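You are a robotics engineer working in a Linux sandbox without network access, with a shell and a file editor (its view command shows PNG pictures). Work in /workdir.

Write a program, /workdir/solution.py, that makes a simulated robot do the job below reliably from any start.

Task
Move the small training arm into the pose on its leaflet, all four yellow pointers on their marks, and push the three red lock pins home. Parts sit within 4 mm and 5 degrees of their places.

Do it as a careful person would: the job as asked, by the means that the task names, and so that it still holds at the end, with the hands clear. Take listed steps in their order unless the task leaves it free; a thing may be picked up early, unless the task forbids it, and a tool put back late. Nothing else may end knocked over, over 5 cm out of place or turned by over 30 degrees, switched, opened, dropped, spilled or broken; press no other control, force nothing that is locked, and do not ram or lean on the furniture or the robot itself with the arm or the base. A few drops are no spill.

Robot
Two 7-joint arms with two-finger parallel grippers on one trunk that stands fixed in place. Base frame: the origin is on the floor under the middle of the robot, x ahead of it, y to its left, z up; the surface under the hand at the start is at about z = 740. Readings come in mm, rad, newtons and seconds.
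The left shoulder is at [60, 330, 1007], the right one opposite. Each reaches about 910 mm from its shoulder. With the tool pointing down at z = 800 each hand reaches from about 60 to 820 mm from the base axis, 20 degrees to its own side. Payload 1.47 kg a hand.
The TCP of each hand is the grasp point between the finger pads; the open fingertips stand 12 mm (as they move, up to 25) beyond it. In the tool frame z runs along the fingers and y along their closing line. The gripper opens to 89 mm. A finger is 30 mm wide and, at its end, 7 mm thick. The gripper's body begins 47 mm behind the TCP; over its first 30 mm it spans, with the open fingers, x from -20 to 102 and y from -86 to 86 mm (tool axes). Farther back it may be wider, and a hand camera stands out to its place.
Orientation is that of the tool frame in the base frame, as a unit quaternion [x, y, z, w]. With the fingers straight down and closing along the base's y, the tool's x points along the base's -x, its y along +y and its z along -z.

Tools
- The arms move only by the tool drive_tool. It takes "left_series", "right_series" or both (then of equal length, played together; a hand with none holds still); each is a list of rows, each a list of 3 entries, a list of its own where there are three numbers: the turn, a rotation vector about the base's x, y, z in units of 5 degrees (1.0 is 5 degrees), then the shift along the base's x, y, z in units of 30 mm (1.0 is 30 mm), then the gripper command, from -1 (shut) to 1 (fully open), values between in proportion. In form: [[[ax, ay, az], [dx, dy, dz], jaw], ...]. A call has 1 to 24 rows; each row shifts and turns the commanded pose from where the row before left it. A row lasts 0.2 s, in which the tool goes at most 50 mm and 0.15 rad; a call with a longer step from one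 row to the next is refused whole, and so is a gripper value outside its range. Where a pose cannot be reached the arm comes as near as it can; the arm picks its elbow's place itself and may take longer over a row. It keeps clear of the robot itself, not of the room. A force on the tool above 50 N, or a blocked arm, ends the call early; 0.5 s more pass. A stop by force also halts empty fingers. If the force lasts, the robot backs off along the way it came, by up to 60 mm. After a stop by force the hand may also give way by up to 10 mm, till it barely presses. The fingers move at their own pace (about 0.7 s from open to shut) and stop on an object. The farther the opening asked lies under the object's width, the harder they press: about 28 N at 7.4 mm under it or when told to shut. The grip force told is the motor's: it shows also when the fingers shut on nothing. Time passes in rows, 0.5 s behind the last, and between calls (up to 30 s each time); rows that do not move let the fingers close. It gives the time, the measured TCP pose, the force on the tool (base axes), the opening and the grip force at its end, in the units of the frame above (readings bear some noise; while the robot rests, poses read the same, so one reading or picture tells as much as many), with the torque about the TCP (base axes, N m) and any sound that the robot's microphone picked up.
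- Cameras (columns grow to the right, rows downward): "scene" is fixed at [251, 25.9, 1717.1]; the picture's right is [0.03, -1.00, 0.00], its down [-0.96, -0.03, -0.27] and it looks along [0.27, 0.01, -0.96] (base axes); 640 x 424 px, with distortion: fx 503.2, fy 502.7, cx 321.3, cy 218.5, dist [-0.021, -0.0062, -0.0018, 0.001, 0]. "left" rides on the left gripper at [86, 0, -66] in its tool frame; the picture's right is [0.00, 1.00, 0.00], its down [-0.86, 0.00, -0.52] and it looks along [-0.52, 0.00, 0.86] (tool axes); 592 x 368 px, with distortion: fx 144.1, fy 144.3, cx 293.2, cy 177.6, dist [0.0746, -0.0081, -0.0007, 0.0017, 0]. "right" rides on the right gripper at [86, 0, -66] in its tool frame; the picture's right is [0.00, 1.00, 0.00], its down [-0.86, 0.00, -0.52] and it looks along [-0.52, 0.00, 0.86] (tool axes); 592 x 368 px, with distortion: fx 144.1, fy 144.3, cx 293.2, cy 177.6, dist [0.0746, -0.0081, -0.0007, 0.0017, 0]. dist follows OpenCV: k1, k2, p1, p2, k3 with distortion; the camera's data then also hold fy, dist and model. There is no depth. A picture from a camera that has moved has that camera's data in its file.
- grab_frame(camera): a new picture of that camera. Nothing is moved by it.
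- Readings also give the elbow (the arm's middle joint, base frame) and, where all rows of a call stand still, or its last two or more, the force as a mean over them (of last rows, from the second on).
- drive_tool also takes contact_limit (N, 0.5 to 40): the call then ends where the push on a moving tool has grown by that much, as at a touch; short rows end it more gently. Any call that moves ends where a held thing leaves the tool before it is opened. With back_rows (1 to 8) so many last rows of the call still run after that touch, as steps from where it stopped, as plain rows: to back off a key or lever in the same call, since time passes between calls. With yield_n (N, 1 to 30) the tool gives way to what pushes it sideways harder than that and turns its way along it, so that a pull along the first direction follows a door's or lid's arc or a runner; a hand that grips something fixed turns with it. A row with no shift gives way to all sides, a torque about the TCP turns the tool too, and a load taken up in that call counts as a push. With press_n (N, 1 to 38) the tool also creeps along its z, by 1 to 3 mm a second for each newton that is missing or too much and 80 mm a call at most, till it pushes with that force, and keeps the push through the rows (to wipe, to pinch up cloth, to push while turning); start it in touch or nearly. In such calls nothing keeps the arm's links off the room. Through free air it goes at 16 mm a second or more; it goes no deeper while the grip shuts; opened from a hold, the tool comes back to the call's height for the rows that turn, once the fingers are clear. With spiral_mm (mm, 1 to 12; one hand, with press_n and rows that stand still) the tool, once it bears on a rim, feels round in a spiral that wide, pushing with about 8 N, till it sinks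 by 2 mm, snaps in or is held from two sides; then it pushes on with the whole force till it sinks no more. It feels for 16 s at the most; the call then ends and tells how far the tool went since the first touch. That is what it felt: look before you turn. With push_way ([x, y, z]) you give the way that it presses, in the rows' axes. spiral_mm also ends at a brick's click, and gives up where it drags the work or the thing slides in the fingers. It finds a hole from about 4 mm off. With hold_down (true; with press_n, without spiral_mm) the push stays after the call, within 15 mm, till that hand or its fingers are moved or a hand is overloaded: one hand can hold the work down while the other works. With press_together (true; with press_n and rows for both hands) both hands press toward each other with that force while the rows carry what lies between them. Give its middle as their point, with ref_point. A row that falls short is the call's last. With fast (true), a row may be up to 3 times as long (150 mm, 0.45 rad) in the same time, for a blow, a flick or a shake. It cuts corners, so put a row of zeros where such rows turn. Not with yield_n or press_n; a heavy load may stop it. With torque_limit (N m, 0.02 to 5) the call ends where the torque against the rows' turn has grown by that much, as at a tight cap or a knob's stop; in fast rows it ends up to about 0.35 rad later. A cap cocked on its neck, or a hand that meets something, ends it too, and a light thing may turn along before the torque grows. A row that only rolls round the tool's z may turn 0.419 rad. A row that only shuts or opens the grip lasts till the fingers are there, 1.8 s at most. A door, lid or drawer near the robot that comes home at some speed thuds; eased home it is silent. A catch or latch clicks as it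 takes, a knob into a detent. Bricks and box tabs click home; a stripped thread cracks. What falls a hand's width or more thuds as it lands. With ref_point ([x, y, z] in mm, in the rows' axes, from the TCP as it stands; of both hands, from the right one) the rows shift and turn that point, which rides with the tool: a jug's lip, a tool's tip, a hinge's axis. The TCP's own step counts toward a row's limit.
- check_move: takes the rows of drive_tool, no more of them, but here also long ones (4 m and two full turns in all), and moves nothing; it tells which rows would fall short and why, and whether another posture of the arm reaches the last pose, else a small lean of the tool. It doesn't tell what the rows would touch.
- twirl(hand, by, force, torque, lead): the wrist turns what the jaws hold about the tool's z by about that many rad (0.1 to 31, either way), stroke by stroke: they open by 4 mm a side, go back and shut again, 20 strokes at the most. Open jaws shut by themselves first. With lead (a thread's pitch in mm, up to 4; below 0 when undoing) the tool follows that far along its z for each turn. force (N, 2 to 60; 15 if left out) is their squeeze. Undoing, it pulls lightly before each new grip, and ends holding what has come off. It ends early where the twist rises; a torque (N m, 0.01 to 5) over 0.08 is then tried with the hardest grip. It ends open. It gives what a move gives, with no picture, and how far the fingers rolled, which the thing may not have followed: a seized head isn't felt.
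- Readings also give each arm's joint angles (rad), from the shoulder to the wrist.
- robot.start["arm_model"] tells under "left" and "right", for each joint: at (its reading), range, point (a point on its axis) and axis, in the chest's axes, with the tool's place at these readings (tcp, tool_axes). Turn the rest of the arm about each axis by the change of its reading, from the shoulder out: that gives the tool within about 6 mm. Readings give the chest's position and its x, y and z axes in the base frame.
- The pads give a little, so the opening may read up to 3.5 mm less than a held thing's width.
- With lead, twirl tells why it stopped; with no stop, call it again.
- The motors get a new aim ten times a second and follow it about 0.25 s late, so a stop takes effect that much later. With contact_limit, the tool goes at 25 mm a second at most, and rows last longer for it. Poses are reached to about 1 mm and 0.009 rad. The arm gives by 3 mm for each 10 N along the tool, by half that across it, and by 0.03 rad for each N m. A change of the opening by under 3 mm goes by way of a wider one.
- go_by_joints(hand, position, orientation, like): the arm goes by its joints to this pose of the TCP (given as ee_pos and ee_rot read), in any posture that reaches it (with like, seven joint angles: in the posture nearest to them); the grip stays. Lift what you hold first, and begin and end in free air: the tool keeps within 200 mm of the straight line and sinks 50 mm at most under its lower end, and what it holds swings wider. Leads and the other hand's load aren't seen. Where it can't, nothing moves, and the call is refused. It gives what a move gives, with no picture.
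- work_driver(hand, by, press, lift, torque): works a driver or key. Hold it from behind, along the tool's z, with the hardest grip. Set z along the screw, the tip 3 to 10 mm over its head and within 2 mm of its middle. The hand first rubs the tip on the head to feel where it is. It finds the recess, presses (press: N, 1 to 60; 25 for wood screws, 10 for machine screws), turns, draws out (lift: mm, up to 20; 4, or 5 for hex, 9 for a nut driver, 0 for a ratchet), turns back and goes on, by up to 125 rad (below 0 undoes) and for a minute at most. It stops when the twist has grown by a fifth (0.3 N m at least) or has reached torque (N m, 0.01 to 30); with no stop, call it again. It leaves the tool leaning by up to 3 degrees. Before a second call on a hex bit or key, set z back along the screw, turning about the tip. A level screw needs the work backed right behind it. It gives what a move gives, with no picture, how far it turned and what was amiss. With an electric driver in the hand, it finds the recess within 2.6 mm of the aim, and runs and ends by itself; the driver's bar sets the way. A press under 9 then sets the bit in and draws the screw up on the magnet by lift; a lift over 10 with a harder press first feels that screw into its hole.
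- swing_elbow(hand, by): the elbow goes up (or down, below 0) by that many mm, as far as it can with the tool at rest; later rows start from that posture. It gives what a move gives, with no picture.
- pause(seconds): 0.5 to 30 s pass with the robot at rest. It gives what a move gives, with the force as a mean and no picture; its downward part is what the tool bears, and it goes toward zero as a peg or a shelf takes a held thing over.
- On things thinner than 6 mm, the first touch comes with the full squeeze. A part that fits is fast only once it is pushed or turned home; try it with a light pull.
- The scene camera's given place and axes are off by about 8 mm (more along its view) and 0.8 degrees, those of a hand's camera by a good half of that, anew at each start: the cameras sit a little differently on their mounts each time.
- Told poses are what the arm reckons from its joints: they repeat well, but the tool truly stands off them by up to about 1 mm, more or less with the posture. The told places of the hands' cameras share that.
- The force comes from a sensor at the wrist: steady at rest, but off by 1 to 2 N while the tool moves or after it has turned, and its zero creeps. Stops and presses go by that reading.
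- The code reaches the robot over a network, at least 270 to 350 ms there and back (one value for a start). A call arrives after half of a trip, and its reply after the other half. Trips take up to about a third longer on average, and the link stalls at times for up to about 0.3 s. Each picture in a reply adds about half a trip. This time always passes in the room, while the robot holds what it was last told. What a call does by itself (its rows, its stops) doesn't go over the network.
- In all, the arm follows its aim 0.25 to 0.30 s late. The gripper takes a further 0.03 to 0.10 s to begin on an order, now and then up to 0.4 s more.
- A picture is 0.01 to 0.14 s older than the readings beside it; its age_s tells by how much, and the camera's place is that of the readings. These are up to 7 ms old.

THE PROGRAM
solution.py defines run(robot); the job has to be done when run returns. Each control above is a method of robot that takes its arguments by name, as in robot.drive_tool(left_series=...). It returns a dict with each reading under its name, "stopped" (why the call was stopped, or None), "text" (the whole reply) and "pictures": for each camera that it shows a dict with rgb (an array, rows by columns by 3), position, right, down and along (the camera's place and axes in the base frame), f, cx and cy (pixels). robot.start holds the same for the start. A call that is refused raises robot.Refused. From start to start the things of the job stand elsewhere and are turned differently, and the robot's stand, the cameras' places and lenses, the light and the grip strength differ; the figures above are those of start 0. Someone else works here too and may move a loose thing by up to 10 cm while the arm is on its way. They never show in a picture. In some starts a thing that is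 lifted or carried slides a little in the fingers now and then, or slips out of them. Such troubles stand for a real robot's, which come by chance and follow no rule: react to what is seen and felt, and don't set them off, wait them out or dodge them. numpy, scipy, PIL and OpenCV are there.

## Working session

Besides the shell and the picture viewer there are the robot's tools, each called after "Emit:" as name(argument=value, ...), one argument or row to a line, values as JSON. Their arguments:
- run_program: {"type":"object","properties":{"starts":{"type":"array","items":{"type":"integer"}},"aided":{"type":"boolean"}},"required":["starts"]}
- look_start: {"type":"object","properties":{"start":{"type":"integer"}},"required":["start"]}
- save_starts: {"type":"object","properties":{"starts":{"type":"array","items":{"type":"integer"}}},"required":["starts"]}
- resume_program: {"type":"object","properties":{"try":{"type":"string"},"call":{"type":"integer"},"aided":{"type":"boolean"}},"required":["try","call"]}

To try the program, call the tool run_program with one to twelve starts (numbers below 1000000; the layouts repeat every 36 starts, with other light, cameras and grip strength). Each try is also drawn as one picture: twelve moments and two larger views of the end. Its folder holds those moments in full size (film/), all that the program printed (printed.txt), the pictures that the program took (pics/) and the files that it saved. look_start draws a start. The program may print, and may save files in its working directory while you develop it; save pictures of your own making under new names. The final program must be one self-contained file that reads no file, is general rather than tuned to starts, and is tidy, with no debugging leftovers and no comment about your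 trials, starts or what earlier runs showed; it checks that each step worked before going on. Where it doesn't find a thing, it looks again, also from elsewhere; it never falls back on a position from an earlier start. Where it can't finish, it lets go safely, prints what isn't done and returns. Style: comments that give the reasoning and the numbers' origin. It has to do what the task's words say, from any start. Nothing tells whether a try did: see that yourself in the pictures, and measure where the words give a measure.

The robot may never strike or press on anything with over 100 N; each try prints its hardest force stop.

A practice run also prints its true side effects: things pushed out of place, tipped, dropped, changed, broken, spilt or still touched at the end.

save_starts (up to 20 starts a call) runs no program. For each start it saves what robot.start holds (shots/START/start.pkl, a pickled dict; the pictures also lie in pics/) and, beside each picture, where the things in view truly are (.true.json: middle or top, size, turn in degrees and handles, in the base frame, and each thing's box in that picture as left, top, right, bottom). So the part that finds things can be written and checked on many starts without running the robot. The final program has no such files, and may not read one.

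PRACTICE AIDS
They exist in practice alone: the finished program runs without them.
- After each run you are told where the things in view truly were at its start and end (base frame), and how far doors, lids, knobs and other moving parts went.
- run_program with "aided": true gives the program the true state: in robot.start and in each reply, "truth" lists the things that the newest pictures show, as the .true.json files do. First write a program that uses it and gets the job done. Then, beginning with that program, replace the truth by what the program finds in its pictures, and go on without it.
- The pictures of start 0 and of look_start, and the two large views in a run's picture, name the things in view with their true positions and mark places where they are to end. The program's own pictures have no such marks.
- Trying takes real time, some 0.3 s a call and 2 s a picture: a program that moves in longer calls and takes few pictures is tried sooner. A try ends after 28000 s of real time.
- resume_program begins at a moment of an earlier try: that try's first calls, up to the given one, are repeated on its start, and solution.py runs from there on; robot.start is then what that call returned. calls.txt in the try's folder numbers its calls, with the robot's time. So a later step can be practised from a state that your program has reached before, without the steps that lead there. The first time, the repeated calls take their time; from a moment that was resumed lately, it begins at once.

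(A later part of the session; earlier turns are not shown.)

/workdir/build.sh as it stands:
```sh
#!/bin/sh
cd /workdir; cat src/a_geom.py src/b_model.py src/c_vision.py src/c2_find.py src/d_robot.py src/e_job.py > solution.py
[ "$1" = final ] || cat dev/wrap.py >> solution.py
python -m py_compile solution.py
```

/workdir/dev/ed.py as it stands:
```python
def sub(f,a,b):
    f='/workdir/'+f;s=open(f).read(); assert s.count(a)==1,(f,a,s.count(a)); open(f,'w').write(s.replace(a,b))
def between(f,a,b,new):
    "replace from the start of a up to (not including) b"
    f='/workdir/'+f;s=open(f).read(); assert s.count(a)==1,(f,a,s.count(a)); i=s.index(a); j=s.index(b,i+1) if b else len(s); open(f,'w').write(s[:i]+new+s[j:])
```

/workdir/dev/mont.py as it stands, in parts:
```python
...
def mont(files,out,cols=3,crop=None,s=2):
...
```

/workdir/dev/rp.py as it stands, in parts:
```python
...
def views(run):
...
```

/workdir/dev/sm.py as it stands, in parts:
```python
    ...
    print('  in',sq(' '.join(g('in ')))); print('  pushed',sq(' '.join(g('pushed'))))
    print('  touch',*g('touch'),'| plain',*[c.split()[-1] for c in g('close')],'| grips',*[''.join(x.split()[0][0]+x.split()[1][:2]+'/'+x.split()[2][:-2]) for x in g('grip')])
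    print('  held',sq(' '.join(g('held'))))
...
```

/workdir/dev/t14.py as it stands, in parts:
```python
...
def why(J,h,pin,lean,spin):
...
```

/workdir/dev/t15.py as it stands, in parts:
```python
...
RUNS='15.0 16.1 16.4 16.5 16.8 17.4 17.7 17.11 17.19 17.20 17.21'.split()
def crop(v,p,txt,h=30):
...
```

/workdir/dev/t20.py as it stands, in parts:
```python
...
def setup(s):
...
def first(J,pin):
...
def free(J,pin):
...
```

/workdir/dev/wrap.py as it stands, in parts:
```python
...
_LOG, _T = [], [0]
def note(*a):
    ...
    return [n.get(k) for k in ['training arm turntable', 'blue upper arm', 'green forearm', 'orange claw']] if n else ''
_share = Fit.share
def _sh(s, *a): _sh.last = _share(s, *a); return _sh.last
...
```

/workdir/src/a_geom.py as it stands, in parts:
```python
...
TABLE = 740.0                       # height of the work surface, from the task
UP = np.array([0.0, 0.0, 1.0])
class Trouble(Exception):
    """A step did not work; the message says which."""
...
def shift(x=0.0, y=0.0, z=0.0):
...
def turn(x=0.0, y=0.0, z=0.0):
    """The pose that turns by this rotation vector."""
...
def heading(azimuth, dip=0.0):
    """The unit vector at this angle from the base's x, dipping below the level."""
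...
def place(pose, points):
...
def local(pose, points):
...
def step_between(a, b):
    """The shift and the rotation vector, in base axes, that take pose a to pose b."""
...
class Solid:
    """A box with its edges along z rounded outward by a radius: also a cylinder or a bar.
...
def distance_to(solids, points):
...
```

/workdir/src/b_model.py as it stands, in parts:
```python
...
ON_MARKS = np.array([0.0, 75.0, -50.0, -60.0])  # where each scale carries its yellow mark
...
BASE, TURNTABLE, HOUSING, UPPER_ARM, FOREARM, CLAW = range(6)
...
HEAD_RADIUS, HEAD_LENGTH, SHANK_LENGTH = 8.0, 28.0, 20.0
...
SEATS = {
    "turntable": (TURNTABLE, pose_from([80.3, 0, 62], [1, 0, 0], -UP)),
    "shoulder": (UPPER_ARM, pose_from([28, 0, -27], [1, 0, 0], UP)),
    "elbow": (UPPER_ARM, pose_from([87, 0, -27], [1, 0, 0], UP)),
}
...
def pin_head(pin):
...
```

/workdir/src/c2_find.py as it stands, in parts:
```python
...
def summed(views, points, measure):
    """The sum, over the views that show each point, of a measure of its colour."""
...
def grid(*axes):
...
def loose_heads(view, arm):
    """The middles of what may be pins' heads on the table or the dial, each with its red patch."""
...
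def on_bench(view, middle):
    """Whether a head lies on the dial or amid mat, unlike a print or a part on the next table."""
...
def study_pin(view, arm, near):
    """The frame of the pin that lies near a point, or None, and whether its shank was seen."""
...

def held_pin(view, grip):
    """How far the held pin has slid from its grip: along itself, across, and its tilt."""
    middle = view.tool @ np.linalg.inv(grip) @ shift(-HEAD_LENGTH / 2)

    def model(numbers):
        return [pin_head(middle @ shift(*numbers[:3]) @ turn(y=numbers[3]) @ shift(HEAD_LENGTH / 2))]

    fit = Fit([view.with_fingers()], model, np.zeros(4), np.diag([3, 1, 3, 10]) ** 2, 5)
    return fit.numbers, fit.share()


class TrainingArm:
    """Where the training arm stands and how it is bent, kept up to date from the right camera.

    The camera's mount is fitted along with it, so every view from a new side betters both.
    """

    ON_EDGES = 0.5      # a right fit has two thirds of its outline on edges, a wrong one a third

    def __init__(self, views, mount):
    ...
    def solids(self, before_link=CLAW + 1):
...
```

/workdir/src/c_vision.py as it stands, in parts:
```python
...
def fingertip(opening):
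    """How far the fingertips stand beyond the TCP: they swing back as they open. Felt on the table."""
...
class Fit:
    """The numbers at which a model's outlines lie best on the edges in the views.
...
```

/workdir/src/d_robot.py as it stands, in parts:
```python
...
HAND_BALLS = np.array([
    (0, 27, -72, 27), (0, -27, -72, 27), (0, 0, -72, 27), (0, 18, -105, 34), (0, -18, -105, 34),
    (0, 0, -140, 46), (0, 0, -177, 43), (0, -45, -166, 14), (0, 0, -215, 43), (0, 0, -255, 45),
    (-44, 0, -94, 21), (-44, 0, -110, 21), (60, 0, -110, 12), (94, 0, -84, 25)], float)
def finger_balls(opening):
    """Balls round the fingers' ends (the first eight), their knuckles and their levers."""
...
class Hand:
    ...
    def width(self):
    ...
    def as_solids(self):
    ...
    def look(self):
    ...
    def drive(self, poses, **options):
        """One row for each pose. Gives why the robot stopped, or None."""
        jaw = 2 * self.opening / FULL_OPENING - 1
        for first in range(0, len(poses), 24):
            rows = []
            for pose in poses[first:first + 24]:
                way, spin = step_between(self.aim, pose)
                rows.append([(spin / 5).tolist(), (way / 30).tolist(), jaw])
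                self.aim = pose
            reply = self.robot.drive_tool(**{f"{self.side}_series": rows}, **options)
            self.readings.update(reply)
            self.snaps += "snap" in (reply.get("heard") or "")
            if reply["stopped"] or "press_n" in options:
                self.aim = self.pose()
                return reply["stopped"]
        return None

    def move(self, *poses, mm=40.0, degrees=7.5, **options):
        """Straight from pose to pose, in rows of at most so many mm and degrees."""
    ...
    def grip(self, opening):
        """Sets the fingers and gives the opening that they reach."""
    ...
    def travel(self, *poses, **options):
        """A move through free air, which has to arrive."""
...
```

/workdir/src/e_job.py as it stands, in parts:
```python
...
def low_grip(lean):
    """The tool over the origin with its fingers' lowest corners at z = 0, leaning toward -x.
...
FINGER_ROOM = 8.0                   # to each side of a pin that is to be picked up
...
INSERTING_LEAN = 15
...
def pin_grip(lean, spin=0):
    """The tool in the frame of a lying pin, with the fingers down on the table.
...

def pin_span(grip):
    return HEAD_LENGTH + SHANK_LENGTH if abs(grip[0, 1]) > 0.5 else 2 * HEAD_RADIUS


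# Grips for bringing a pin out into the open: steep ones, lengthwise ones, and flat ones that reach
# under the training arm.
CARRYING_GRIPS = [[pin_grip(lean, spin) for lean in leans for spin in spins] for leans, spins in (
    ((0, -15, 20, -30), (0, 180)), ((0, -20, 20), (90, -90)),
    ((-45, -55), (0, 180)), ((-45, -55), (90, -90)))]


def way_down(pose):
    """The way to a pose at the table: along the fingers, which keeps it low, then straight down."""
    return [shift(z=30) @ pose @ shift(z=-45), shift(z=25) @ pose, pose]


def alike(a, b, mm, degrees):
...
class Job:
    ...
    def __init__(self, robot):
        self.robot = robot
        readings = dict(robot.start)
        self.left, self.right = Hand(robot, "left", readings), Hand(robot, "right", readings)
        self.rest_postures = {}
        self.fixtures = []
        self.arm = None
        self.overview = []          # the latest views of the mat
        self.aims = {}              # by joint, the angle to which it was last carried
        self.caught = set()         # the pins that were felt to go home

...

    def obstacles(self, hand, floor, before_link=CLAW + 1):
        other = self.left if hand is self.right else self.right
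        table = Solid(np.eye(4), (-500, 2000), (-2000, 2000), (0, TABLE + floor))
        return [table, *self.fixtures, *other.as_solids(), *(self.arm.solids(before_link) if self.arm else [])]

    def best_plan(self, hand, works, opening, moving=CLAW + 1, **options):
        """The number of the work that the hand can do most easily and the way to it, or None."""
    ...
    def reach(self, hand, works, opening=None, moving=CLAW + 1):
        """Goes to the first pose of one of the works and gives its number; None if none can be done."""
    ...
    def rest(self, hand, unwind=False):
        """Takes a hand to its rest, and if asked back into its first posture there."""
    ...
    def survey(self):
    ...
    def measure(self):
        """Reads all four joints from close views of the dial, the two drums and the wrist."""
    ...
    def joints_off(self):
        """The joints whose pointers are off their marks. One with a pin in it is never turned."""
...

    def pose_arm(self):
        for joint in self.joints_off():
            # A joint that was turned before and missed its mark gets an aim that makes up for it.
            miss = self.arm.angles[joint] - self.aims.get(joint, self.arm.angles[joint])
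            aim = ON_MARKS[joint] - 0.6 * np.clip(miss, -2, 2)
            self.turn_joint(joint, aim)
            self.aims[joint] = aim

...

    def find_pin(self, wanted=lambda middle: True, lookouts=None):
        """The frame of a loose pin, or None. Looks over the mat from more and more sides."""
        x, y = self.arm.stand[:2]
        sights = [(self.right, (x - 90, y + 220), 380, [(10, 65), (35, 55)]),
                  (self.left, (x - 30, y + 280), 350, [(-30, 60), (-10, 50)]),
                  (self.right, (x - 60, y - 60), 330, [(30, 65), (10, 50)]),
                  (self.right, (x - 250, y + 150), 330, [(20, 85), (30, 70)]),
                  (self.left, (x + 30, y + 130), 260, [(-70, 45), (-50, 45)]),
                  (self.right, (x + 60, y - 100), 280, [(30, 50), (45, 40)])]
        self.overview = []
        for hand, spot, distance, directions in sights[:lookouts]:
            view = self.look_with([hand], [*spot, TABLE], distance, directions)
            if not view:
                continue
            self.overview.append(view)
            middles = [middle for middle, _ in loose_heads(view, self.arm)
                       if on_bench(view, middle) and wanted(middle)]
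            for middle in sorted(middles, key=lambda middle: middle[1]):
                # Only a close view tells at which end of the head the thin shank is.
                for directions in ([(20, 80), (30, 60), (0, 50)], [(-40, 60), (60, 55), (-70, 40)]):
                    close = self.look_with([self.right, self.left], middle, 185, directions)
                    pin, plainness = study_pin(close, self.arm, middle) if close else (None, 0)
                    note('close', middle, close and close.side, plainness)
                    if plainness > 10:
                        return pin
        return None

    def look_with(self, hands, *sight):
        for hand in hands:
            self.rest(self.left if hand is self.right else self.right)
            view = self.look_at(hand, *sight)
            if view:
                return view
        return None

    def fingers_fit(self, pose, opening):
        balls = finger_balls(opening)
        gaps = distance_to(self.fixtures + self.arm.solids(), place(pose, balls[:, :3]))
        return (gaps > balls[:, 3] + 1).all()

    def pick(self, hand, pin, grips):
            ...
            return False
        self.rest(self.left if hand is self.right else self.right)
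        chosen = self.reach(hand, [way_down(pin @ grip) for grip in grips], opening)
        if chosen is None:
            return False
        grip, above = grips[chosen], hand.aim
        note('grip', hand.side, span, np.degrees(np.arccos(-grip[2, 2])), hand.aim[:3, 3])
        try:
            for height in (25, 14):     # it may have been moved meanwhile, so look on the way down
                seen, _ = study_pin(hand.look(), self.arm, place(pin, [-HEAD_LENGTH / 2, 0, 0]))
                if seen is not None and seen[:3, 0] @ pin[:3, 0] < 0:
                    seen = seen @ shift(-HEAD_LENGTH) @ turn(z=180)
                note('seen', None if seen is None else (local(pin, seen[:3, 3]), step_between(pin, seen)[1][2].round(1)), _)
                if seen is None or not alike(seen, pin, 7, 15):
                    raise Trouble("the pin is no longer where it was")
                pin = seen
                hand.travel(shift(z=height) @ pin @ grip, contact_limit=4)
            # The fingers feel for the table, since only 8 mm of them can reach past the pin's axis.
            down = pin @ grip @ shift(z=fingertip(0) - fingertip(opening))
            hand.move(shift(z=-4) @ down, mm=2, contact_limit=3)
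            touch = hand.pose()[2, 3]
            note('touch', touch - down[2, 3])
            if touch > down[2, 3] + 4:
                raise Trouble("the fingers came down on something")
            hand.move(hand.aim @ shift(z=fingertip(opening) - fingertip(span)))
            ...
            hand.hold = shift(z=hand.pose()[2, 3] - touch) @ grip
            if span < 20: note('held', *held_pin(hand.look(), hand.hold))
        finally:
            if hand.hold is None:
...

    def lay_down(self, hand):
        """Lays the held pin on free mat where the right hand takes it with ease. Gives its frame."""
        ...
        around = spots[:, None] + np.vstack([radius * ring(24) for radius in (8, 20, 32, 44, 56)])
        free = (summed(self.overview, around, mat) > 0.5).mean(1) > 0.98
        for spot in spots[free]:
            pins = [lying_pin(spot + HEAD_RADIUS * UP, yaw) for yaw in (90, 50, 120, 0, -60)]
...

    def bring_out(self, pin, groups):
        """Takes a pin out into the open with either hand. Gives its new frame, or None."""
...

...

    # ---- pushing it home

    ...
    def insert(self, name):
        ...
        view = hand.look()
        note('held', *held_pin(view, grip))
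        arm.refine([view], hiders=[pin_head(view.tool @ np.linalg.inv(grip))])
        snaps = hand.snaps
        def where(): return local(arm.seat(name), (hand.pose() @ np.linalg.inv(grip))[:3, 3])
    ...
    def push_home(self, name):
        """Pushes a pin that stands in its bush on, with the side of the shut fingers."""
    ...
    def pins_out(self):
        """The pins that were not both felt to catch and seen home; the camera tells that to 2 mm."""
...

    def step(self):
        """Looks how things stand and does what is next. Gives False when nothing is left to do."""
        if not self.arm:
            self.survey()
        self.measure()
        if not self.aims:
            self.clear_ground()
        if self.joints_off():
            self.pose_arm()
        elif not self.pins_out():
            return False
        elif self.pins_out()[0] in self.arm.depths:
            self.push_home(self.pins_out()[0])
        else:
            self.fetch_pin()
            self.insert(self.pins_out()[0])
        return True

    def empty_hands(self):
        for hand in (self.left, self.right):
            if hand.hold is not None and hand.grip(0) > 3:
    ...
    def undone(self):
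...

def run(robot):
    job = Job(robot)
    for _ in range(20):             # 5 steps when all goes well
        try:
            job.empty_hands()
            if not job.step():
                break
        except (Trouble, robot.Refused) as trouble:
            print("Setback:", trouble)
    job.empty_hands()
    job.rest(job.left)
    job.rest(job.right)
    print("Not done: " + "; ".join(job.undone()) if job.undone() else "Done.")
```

```bash
cd /workdir/dev && export OMP_NUM_THREADS=1 && cat > t21.py <<'EOF'
from t20 import *
import t14
for s,x,y,yaw in ((0,-9,160,-170),(18,-3,129,161),(20,40,156,-161),(10,26,136,-99)):
    J,b,pins=setup(s);pin=shift(b[0]+x,b[1]+y,748)@turn(z=yaw);print(s,x,y,yaw)
    for h in (J.right,J.left):
      for lean,spin in itertools.product((-30,-45,-55,30,45,55),(0,180)):
        w=t14.why(J,h,pin,lean,spin)
        if w!='no ik' and int(w.split()[5])>-25: print('  ',h.side[0],lean,spin,w)
EOF
python t21.py
```

```text
0 -9 160 -170
   r -30 0 fit 1 slack 0.58 room -7 prongs ball 25 endgap -19 best way -19 -> False
   r -45 0 fit 1 slack 0.58 room -15 prongs ball 25 endgap -10 best way -10 -> False
   r -55 0 fit 0 slack 0.58 room -6 dial ball 11 endgap 19 best way 19 -> False
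   r 30 180 fit 1 slack 0.55 room 1 prongs ball 23 endgap -0 best way -0 -> False
   r 45 180 fit 1 slack 0.58 room -19 table ball 25 endgap 28 best way 28 -> False
   l -30 0 fit 1 slack 0.63 room -7 prongs ball 25 endgap -19 best way -19 -> False
   l -45 0 fit 1 slack 0.63 room -15 prongs ball 25 endgap -10 best way -10 -> False
   l -55 0 fit 0 slack 0.63 room -6 dial ball 11 endgap 19 best way 19 -> False
   l 30 180 fit 1 slack 0.63 room 1 prongs ball 23 endgap -0 best way -0 -> False
   l 45 180 fit 1 slack 0.63 room -19 table ball 25 endgap 28 best way 28 -> False
18 -3 129 161
   r -30 0 fit 0 slack 0.56 room -10 dial ball 9 endgap -15 best way -15 -> False
   r -45 0 fit 0 slack 0.56 room -7 dial ball 9 endgap -15 best way -15 -> False
   r -55 0 fit 0 slack 0.56 room -6 dial ball 11 endgap 12 best way 12 -> False
   r 30 180 fit 0 slack 0.56 room -10 dial ball 8 endgap -1 best way -1 -> False
   r 45 180 fit 0 slack 0.56 room -19 table ball 25 endgap 22 best way 22 -> False
   l -30 0 fit 0 slack 0.67 room -10 dial ball 9 endgap -15 best way -15 -> False
   l -45 0 fit 0 slack 0.67 room -7 dial ball 9 endgap -15 best way -15 -> False
   l -55 0 fit 0 slack 0.64 room -6 dial ball 11 endgap 12 best way 12 -> False
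   l 30 180 fit 0 slack 0.40 room -10 dial ball 8 endgap -1 best way -1 -> False
   l 45 180 fit 0 slack 0.67 room -19 table ball 25 endgap 22 best way 22 -> False
20 40 156 -161
   r -30 0 fit 1 slack 0.59 room -18 claw ball 17 endgap -19 best way -19 -> False
   r -45 0 fit 0 slack 0.59 room 1 dial ball 11 endgap -13 best way -15 -> False
   r -55 0 fit 0 slack 0.59 room -8 dial ball 11 endgap -16 best way -19 -> False
   r 30 180 fit 1 slack 0.54 room -18 claw ball 17 endgap -21 best way -23 -> False
   r 45 180 fit 0 slack 0.59 room -19 table ball 25 endgap 5 best way 5 -> False
10 26 136 -99
   l -45 180 fit 1 slack -0.11 room -5 prongs ball 25 endgap -3 best way -99 -> False
   l -55 180 fit 1 slack -0.11 room 4 prongs ball 25 endgap 13 best way -99 -> False
   l 45 0 fit 1 slack -0.11 room -19 table ball 25 endgap 28 best way -99 -> False
```

```bash
cd /workdir/dev && export OMP_NUM_THREADS=1 && cat > t22.py <<'EOF'
from t20 import *
def fits(S,pose,o):
    B=np.vstack([finger_balls(o),HAND_BALLS]);need=B[:,3]+np.where(np.arange(len(B))<8,1,4)
    W=way_down(pose);P=np.array([place(p,B[:,:3]) for p in W])
    G=distance_to(S,P)-need
    return G.min()>0 and G[0].min()>4 and (P[2,8:,2]-need[8:]).min()>TABLE+15
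GR=[[(l,s) for l in L for s in Sp] for L,Sp in (((0,-15,20,-30),(0,180)),((0,-20,20),(90,-90)),((30,-40,35,-45,-50,-55,-60),(0,180)),((30,-35,-45,-50,-55,-60),(90,-90)))]
def can2(J,h,pin,gs,N):
    o=pin_span(pin_grip(*gs[0]))+16;P=[];S=J.fixtures+J.arm.solids()
    for l,s in gs:
        g=pin_grip(l,s)
        for al,ac,tw in N:
            if al and g[2,2]>-.9 and s%180: continue
            mid=-4 if s%180 else -14
            p=pin@shift(mid)@turn(z=tw)@shift(-mid)@shift(*(al*np.cross(UP,g[:3,1])+ac*g[:3,1]))@g
            if fits(S,p,o): P.append(p);break
    return bool(P) and bool(J.best_plan(h,[way_down(q) for q in P],o))
def sweep(J,pin):
    S=J.fixtures+J.arm.solids();m=place(pin,[-14,0,0]);W=[]
    for d in (180,150,210,120,90):
      if (distance_to(S,m+np.arange(15,61,15)[:,None]*heading(d))<14).any(): continue
      for lean in (0,20,35,-35,-50,-60):
        for az in range(0,360,30):
          back=22+15*abs(np.cos(np.radians(az-d)))
          a=shift(*(m-back*heading(d)-4*UP))@turn(z=az)@shift(np.sign(lean)*11*(abs(lean)>25))@low_grip(lean);b=shift(*(back+35)*heading(d))@a
          if fits(S,a,0) and fits(S,b,0): W.append(way_down(a)+way_down(b)[::-1])
    return bool(W) and any(J.best_plan(h,W[i:i+4],0) for i in range(0,len(W),4) for h in (J.right,J.left))
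N1=sorted(grid((0,-7,7),(0,-4.5,4.5),[0]),key=np.count_nonzero);N2=N1+list(grid((0,-7,7),[0],(-18,18)))
res=[]
for s in range(int(sys.argv[1]),12,2):
    J,b,pins=setup(s);rng=np.random.default_rng(s)
    for k in range(14):
        while True:
            pin=shift(b[0]+rng.uniform(-90,70),b[1]+rng.uniform(60,330),748)@turn(z=(yaw:=rng.uniform(-180,180)))
            if free(J,pin) and np.linalg.norm(place(pin,[-14,0,0])[:2]-b)>115: break
        r=0 if first(J,pin)!='NONE' else 1 if any(can2(J,h,pin,g,N1) for g in GR for h in (J.right,J.left)) else 2 if any(can2(J,h,pin,g,N2) for g in GR for h in (J.right,J.left)) else 3 if sweep(J,pin) else 4
        res.append(r)
        if r: print(s,r,(pin[:2,3]-b).round(),round(yaw),sweep(J,pin) if r<3 else '',flush=True)
print(np.bincount(res))
EOF
time (python t22.py 0 > /tmp/o0 2>&1 & python t22.py 1 > /tmp/o1 2>&1; wait; cat /tmp/o0 /tmp/o1)
```

```text
0 4 [ 12. 133.] -165 
0 3 [  8. 164.] 179 
0 1 [ 20. 165.] -131 True
0 1 [  5. 151.] -39 True
0 4 [ 52. 121.] 44 
0 4 [-36. 101.] -18 
0 4 [ 37. 122.] -161 
4 3 [ 63. 154.] -99 
4 4 [  3. 132.] 155 
4 4 [ 41. 135.] -45 
6 1 [ -4. 153.] -47 True
6 4 [ 18. 149.] 65 
6 1 [ 46. 177.] 46 True
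6 2 [ 65. 135.] 142 False
8 2 [-38. 327.] -65 True
8 1 [-20. 161.] -141 True
8 4 [-13. 125.] -87 
8 4 [  7. 120.] -132 
8 4 [68. 92.] -45 
10 4 [ 63. 116.] 118 
10 4 [ 47. 143.] 169 
10 3 [ -7. 147.] -78 
10 4 [  7. 150.] 64 
10 4 [  6. 131.] -126 
[60  5  2  3 14]
1 3 [ 62. 144.] -28 
1 2 [-37. 273.] -71 False
1 4 [  5. 130.] 122 
3 4 [ 63. 137.] 53 
3 4 [ 21. 139.] -179 
3 4 [ 59. 116.] 47 
3 4 [ 49. 134.] 22 
5 3 [ 45. 166.] -3 
5 1 [-20. 115.] -63 True
5 4 [ 39. 145.] -126 
5 1 [ 22. 181.] 108 True
5 3 [ 45. 159.] 162 
5 3 [ 12. 162.] 107 
7 3 [-15. 142.] -80 
7 4 [-11. 127.] -176 
7 3 [-29. 324.] 32 
9 4 [ 49. 137.] 37 
9 4 [ 37. 113.] -158 
11 1 [ 10. 160.] 4 True
11 4 [ 16. 134.] -130 
11 1 [ 41. 208.] 173 False
11 2 [-15. 135.] -150 False
11 3 [ 22. 152.] -174 
[61  4  2  7 10]
real	2m14.689s
user	4m20.635s
sys	0m0.335s
```

```bash
cd /workdir/dev && export OMP_NUM_THREADS=1 && cat > t23.py <<'EOF'
exec(open('t22.py').read().split('res=[]')[0])
res=[]
for s in range(int(sys.argv[1]),24,2):
    J,b,pins=setup(s);rng=np.random.default_rng(s)
    for k in range(8):
        while True:
            pin=shift(*b,748)@shift(*rng.uniform(128,175)*heading(rng.uniform(60,170)))@turn(z=(yaw:=rng.uniform(-180,180)))@shift(4)
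            if free(J,pin) and distance_to(J.fixtures,pin[:3,3])>25: break
        R=[]
        for ang in ([40,43,-96,45],ON_MARKS,[40,75,-50,-60]):
            J.arm.angles=np.array(ang,float)
            R.append(0 if any(can2(J,h,pin,g,N1) for g in GR for h in (J.right,J.left)) else 1 if any(can2(J,h,pin,g,N2) for g in GR for h in (J.right,J.left)) else 2)
            if R[-1]==0: break
        res.append(tuple(R))
        if len(R)>2: print(s,R,(place(pin,[-4,0,0])[:2]-b).round(),round(yaw),flush=True)
import collections;print(collections.Counter(res))
EOF
time (python t23.py 0 > /tmp/o0 2>&1 & python t23.py 1 > /tmp/o1 2>&1; wait; cat /tmp/o0 /tmp/o1)
```

```text
22 [1, 2, 1] [ 53. 126.] 4
Counter({(0,): 79, (2, 0): 12, (1, 0): 4, (1, 2, 1): 1})
17 [1, 2, 1] [  5. 129.] 37
23 [2, 2, 2] [ 14. 137.] 78
Counter({(0,): 72, (2, 0): 13, (1, 0): 9, (1, 2, 1): 1, (2, 2, 2): 1})
real	1m37.731s
user	2m58.140s
sys	0m0.587s
```

```bash
cd /workdir/dev && export OMP_NUM_THREADS=1 && cat > t24.py <<'EOF'
"held pin: truth against held_pin"
from t15 import *
g=pin_grip(15);ims=[]
for run in sys.argv[1:] or RUNS:
    V,arm=views(run)
    for i,v in V.items():
        if v.side!='right' or not 12<v.w<18: continue
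        P=[t for t in v.truth if t['name']=='lock pin'];t=min(P,key=lambda t:np.linalg.norm(t['centre']-v.tool[:3,3]))
        F=v.tool@np.linalg.inv(g);c=local(F,t['centre'])+[4,0,0]
        if abs(c[0])>12 or F[2,3]<770: continue
        n,s=held_pin(v,g);print(run,i,'true',c.round(1),t['yaw'],t['tilt'],'| est',n.round(1),round(s,2))
        ims.append(crop(v,place(F,[-6,0,0]),f'{run} {i}',45))
mont(ims,'/tmp/a.png',8,None,1)
EOF
python t24.py
```

```text
15.0 126 true [-1.5  0.3 -0.8] 141.0 1 | est [-0.   0.  -1.6  3.7] 0.61
15.0 155 true [-1.2 -0.2 -1.5] -89.0 90 | est [-0.3 -0.1 -2.1  5.4] 0.58
15.0 186 true [-0.9  0.1 -1.5] -90.0 90 | est [-0.1 -0.1 -1.8  5.3] 0.61
16.1 121 true [-1.8 -0.  -1.1] 174.0 1 | est [-0.1  0.1 -1.8  0.7] 0.45
16.1 168 true [-1.7  0.4 -2.7] 106.0 90 | est [-0.1  0.3 -1.8  3.8] 0.39
16.1 214 true [-2.4  0.2 -2.1] -90.0 90 | est [-0.2  0.2 -2.1  5.6] 0.45
16.4 103 true [-0.3  0.4 -2.3] 146.0 2 | est [-0.2 -0.  -1.1 -1.1] 0.36
16.5 99 true [-1.  -0.6 -2.2] 161.0 1 | est [-0.5 -0.2 -2.   3.5] 0.39
16.5 148 true [-1.2 -0.2 -2.7] -90.0 89 | est [-0.3  0.1 -1.9  5.2] 0.39
16.5 195 true [-1.1  0.3 -2.6] -89.0 90 | est [-0.3  0.3 -1.7  3.3] 0.36
16.8 80 true [-2.  -0.4 -0.8] 160.0 0 | est [-0.7 -0.2 -2.6  1.5] 0.36
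16.8 109 true [-4.4 -0.5 -1.4] -89.0 90 | est [-0.9  0.1 -2.7  0.3] 0.39
16.8 155 true [-0.8 -0.2 -0.8] -89.0 90 | est [ 0.2 -0.  -1.2  5. ] 0.39
17.4 128 true [-0.8 -0.7 -0.5] 118.0 1 | est [ 0.4 -0.2 -0.2  0.1] 0.42
17.4 191 true [-1.6 -0.8  0.5] -90.0 91 | est [ 0.5 -0.1 -0.4  2.9] 0.39
17.4 238 true [-0.5 -0.2 -1.3] -91.0 89 | est [ 0.6 -0.1 -0.3  5.8] 0.42
17.7 79 true [-1.5  0.8 -0.4] 135.0 0 | est [ 0.  -0.  -1.5  4.1] 0.42
17.7 131 true [-1.1  0.3 -0.6] -90.0 90 | est [ 0.5  0.  -0.6  4.8] 0.39
17.11 108 true [-0.9 -0.6 -0.7] 179.0 1 | est [ 0.4 -0.2 -1.   3.8] 0.36
17.11 181 true [-1.   0.  -1.4] -89.0 90 | est [-0.1  0.  -1.7  6.9] 0.45
17.11 248 true [ 0.2  0.2 -1. ] 92.0 89 | est [ 0.7 -0.  -0.5 10. ] 0.45
17.19 132 true [-1.   0.1 -2. ] 151.0 2 | est [ 0.3 -0.1 -0.4 -0.3] 0.52
17.19 246 true [ 0.9  1.3 -0.2] -90.0 90 | est [ 0.8  0.  -0.2  5.3] 0.48
17.19 284 true [-0.2  0.7 -1.1] -89.0 90 | est [ 0.2  0.1 -1.1  7.7] 0.42
17.21 136 true [-1.7  0.3  1.5] 6.0 1 | est [ 0.4 -0.1 -0.9  2.3] 0.42
17.21 164 true [-1.6 -0.2  0.3] -90.0 90 | est [ 0.3  0.1 -0.9  3.9] 0.48
17.21 212 true [-1.5 -0.2 -0.3] -90.0 90 | est [ 0.3  0.1 -0.9  4.4] 0.58
```

View /tmp/a.png

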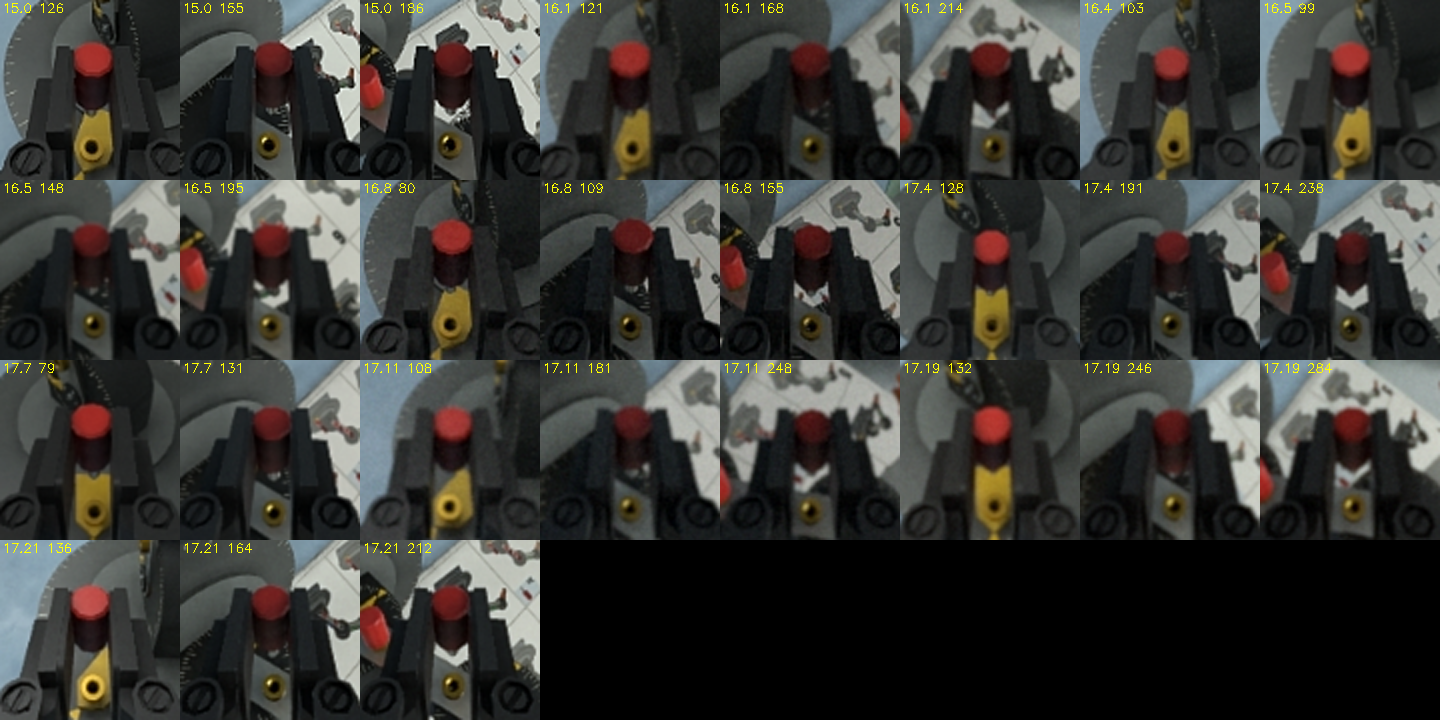

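```bash
cd /workdir/dev && export OMP_NUM_THREADS=1 && python - <<'EOF'
from ed import *
between('src/c2_find.py','def held_pin(view, grip):','class TrainingArm:','')
f='src/e_job.py'
between(f,'def pin_span(grip):','def way_down(pose):','''def pin_span(grip):
    return HEAD_LENGTH + SHANK_LENGTH if abs(grip[0, 1]) > 0.5 else 2 * HEAD_RADIUS


INSERTING_GRIP = pin_grip(INSERTING_LEAN)
# Grips for bringing a pin out into the open: steep ones, lengthwise ones, and flat ones that reach
# under the training arm.
CARRYING_GRIPS = [[pin_grip(lean, spin) for lean in leans for spin in spins] for leans, spins in (
    ((0, -15, 20, -30), (0, 180)), ((0, -20, 20), (90, -90)),
    ((30, 35, -40, -45, -50, -55), (0, 180)), ((30, -35, -45, -50, -55), (90, -90)))]


''')
between(f,'    def find_pin(self','    def look_with(self','''    def find_pin(self, wanted=lambda middle: True, lookouts=None):
        """The frame of a loose pin, or None. Looks over the mat from more and more sides."""
        x, y = self.arm.stand[:2]
        sights = [(self.right, (x - 90, y + 220), 380, [(10, 65), (35, 55)]),
                  (self.left, (x - 30, y + 280), 350, [(-30, 60), (-10, 50)]),
                  (self.right, (x - 60, y - 60), 330, [(30, 65), (10, 50)]),
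                  (self.right, (x - 250, y + 150), 330, [(20, 85), (30, 70)]),
                  (self.left, (x + 30, y + 130), 260, [(-70, 45), (-50, 45)]),
                  (self.right, (x + 60, y - 100), 280, [(30, 50), (45, 40)])]
        self.overview = []
        for hand, spot, distance, directions in sights[:lookouts]:
            view = self.look_with([hand], [*spot, TABLE], distance, directions)
            if not view:
                continue
            self.overview.append(view)
            middles = [middle for middle, _ in loose_heads(view, self.arm)
                       if on_bench(view, middle) and wanted(middle)
                       and distance_to(self.out_of_reach, middle) > 12]
            for middle in sorted(middles, key=lambda middle: middle[1]):
                # Only a close view tells at which end of the head the thin shank is.
                for sides in ([(20, 80), (30, 60), (0, 50)], [(-40, 60), (60, 55), (-70, 40)]):
                    close = self.look_with([self.right, self.left], middle, 185, sides)
                    pin, plain = study_pin(close, self.arm, middle) if close else (None, False)
                    note('close', middle, close and close.side, plain)
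                    if plain:
                        return pin
        return None

''')
between(f,'    def fingers_fit(self','        try:\n            for height in','''    def fitted(self, pin, grip):
        """The grip, nudged if need be so that the hand has room, and how far aside it comes down.

        The fingers push the pin to their middle as they shut, so they may come down to one side.
        """
        span = pin_span(grip)
        balls = np.vstack([finger_balls(span + 2 * FINGER_ROOM), HAND_BALLS])
        needed = balls[:, 3] + np.where(np.arange(len(balls)) < 8, 1, 4)
        solids = self.fixtures + self.arm.solids()
        may_slide = span < HEAD_LENGTH and grip is not INSERTING_GRIP
        for along, aside in grid((0, -7, 7) if may_slide else [0], (0, -4.5, 4.5)):
            poses = way_down(pin @ shift(along) @ grip @ shift(y=aside))
            if (distance_to(solids, [place(pose, balls[:, :3]) for pose in poses]) > needed).all():
                return shift(along) @ grip, shift(y=aside)
        return None

    def pick(self, hand, pin, grips):
        """Picks a pin up with one of these grips. Gives False if none of them is in reach."""
        span = pin_span(grips[0])
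        opening = span + 2 * FINGER_ROOM
        grips = list(filter(None, (self.fitted(pin, grip) for grip in grips)))
        if not grips:
            return False
        self.rest(self.left if hand is self.right else self.right)
        chosen = self.reach(hand, [way_down(pin @ grip @ aside) for grip, aside in grips], opening)
        if chosen is None:
            return False
        (grip, aside), above = grips[chosen], hand.aim
        note('grip', hand.side, span, np.degrees(np.arccos(-grip[2, 2])), hand.aim[:3, 3], aside[1, 3])
''')
between(f,'                seen, _ = study_pin(hand.look()','            hand.move(shift(z=-4) @ down','''                middle = place(pin, [-HEAD_LENGTH / 2, 0, 0])
                seen, plain = study_pin(hand.look(), self.arm, middle)
                if seen is not None and not plain and seen[:3, 0] @ pin[:3, 0] < 0:
                    seen = seen @ shift(-HEAD_LENGTH) @ turn(z=180)
                note('seen', None if seen is None else (local(pin, seen[:3, 3]), step_between(pin, seen)[1][2].round(1)), plain)
                if seen is None or not alike(seen, pin, 7, 15):
                    raise Trouble("the pin is no longer where it was")
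                pin = seen
                hand.travel(shift(z=height) @ pin @ grip @ aside, contact_limit=6)
            # The fingers feel for the table, since only 8 mm of them can reach past the pin's axis.
            down = pin @ grip @ aside @ shift(z=fingertip(0) - fingertip(opening))
''')
sub(f,'''            if span < 20: note('held', *held_pin(hand.look(), hand.hold))
''','')
between(f,'    def bring_out(self','    # ---- pushing it home','''    def bring_out(self, pin):
        """Takes a pin out into the open with either hand. Gives its new frame, or None."""
        for grips, hand in itertools.product(CARRYING_GRIPS, (self.right, self.left)):
            if self.pick(hand, pin, grips):
                return self.lay_down(hand)
        self.out_of_reach.append(pin_head(pin))
        return None

    def clear_ground(self):
        """Brings out the pins that the posed arm would stand over or in front of."""
        def wanted(middle):
            return middle[0] > self.arm.stand[0] - 110      # the hand camera stands out that far

        for _ in SEATS:
            pin = self.find_pin(wanted, lookouts=2)
            if pin is None:
                break
            self.bring_out(pin)

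    def fetch_pin(self):
        """Ends with a pin in the right hand, its tip pointing away from the camera."""
        pin = self.find_pin()
        if pin is None:
            self.out_of_reach = []
            raise Trouble("no loose pin is in sight and within reach")
        if not self.pick(self.right, pin, [INSERTING_GRIP]):
            pin = self.bring_out(pin)
            if pin is None or not self.pick(self.right, pin, [INSERTING_GRIP]):
                raise Trouble("a pin lies out of reach")

''')
sub(f,'''        self.aims = {} ''','''        self.out_of_reach = []      # the heads of the pins for which no grip was found
        self.aims = {} ''')
sub(f,'''    def pose_arm(self):
''','''    def pose_arm(self):
        self.out_of_reach = []
''')
sub(f,'''        note('held', *held_pin(view, grip))
''','''        if hand.width() < HEAD_RADIUS:
            raise Trouble("the pin slipped out of the fingers")
        note('held', *_held(view, grip))
''')
s=open('/workdir/dev/wrap.py').read()
s=s.replace("_share = Fit.share","""def _held(view, grip):
    P = [local(view.tool @ np.linalg.inv(grip), t['centre']) + [4, 0, 0] for t in _LOG[-1][2].get('truth', []) if t['name'] == 'lock pin']
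    return sorted(P, key=np.linalg.norm)[:1]
_share = Fit.share""")
open('/workdir/dev/wrap.py','w').write(s)
EOF
grep -h Setback ../runs/01[67]*/printed.txt | sort | uniq -c; cd .. && ./build.sh
```

```text
     35 Setback: a pin lies out of reach
      6 Setback: the pin is no longer where it was
      2 Setback: the right hand did not arrive: stopped in row 1 (right hand): the held thing left the tool; the commanded pose is now the measured one
      1 Setback: the right hand did not arrive: stopped in row 2 (right hand): the force on the tool changed by as much as was asked; the commanded pose now lies on the row's line, as far along as the tool got
      1 Setback: the right hand did not arrive: stopped in row 24 (right hand): the held thing left the tool; the commanded pose is now the measured one
     17 Setback: the right hand has no clear way back
```

```bash
cd /workdir/dev && export OMP_NUM_THREADS=1 && python - <<'EOF'
from ed import *
f='src/e_job.py'
between(f,'    def step(self):','    def empty_hands','''    def step(self):
        """Looks how things stand and does what is next. Gives True when nothing is left to do."""
        self.empty_hands()
        if not self.arm:
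            self.survey()
        self.measure()
        if not self.aims:
            self.clear_ground()
        if self.joints_off():
            self.pose_arm()
        elif not self.pins_out():
            return True
        elif self.pins_out()[0] in self.arm.depths:
            self.push_home(self.pins_out()[0])
        else:
            self.fetch_pin()
            self.insert(self.pins_out()[0])
        return False

''')
between(f,'def run(robot):',None,'''def run(robot):
    def attempt(action, *arguments):
        try:
            return action(*arguments)
        except (Trouble, robot.Refused) as trouble:
            print("Setback:", trouble)
            return None

    job = Job(robot)
    for _ in range(24):             # it takes 5 steps when all goes well
        if attempt(job.step):
            break
    attempt(job.empty_hands)
    for hand in (job.left, job.right):
        attempt(job.rest, hand)
    print("Not done: " + "; ".join(job.undone()) if job.undone() else "Done.")
''')
sub(f,'''    def obstacles(self, hand, floor, before_link=CLAW + 1):
        other = self.left if hand is self.right else self.right
        table = Solid(np.eye(4), (-500, 2000), (-2000, 2000), (0, TABLE + floor))
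        return [table, *self.fixtures, *other.as_solids(), *(self.arm.solids(before_link) if self.arm else [])]
''','''    def other(self, hand):
        return self.left if hand is self.right else self.right

    def obstacles(self, hand, floor, before_link=CLAW + 1):
        table = Solid(np.eye(4), (-500, 2000), (-2000, 2000), (0, TABLE + floor))
        arm = self.arm.solids(before_link) if self.arm else []
        return [table, *self.fixtures, *self.other(hand).as_solids(), *arm]
''')
s=open('/workdir/'+f).read().replace('self.rest(self.left if hand is self.right else self.right)','self.rest(self.other(hand))');open('/workdir/'+f,'w').write(s)
sub(f,'''        free = (summed(self.overview, around, mat) > 0.5).mean(1) > 0.98
''','''        views = [*self.overview, self.other(hand).look()]
        free = (summed(views, around, mat) > 0.5).mean(1) > 0.98
''')
sub('src/d_robot.py','''                return reply["stopped"]
''','''                return reply["stopped"] and reply["stopped"].split(";")[0]
''')
s=open('sm.py').read().replace("""'| plain',*[c.split()[-1] for c in g('close')]""","""'| plain',''.join(c.split()[-1][0] for c in g('close'))""");open('sm.py','w').write(s)
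EOF
cd .. && ./build.sh
```

```text
(no output)
```

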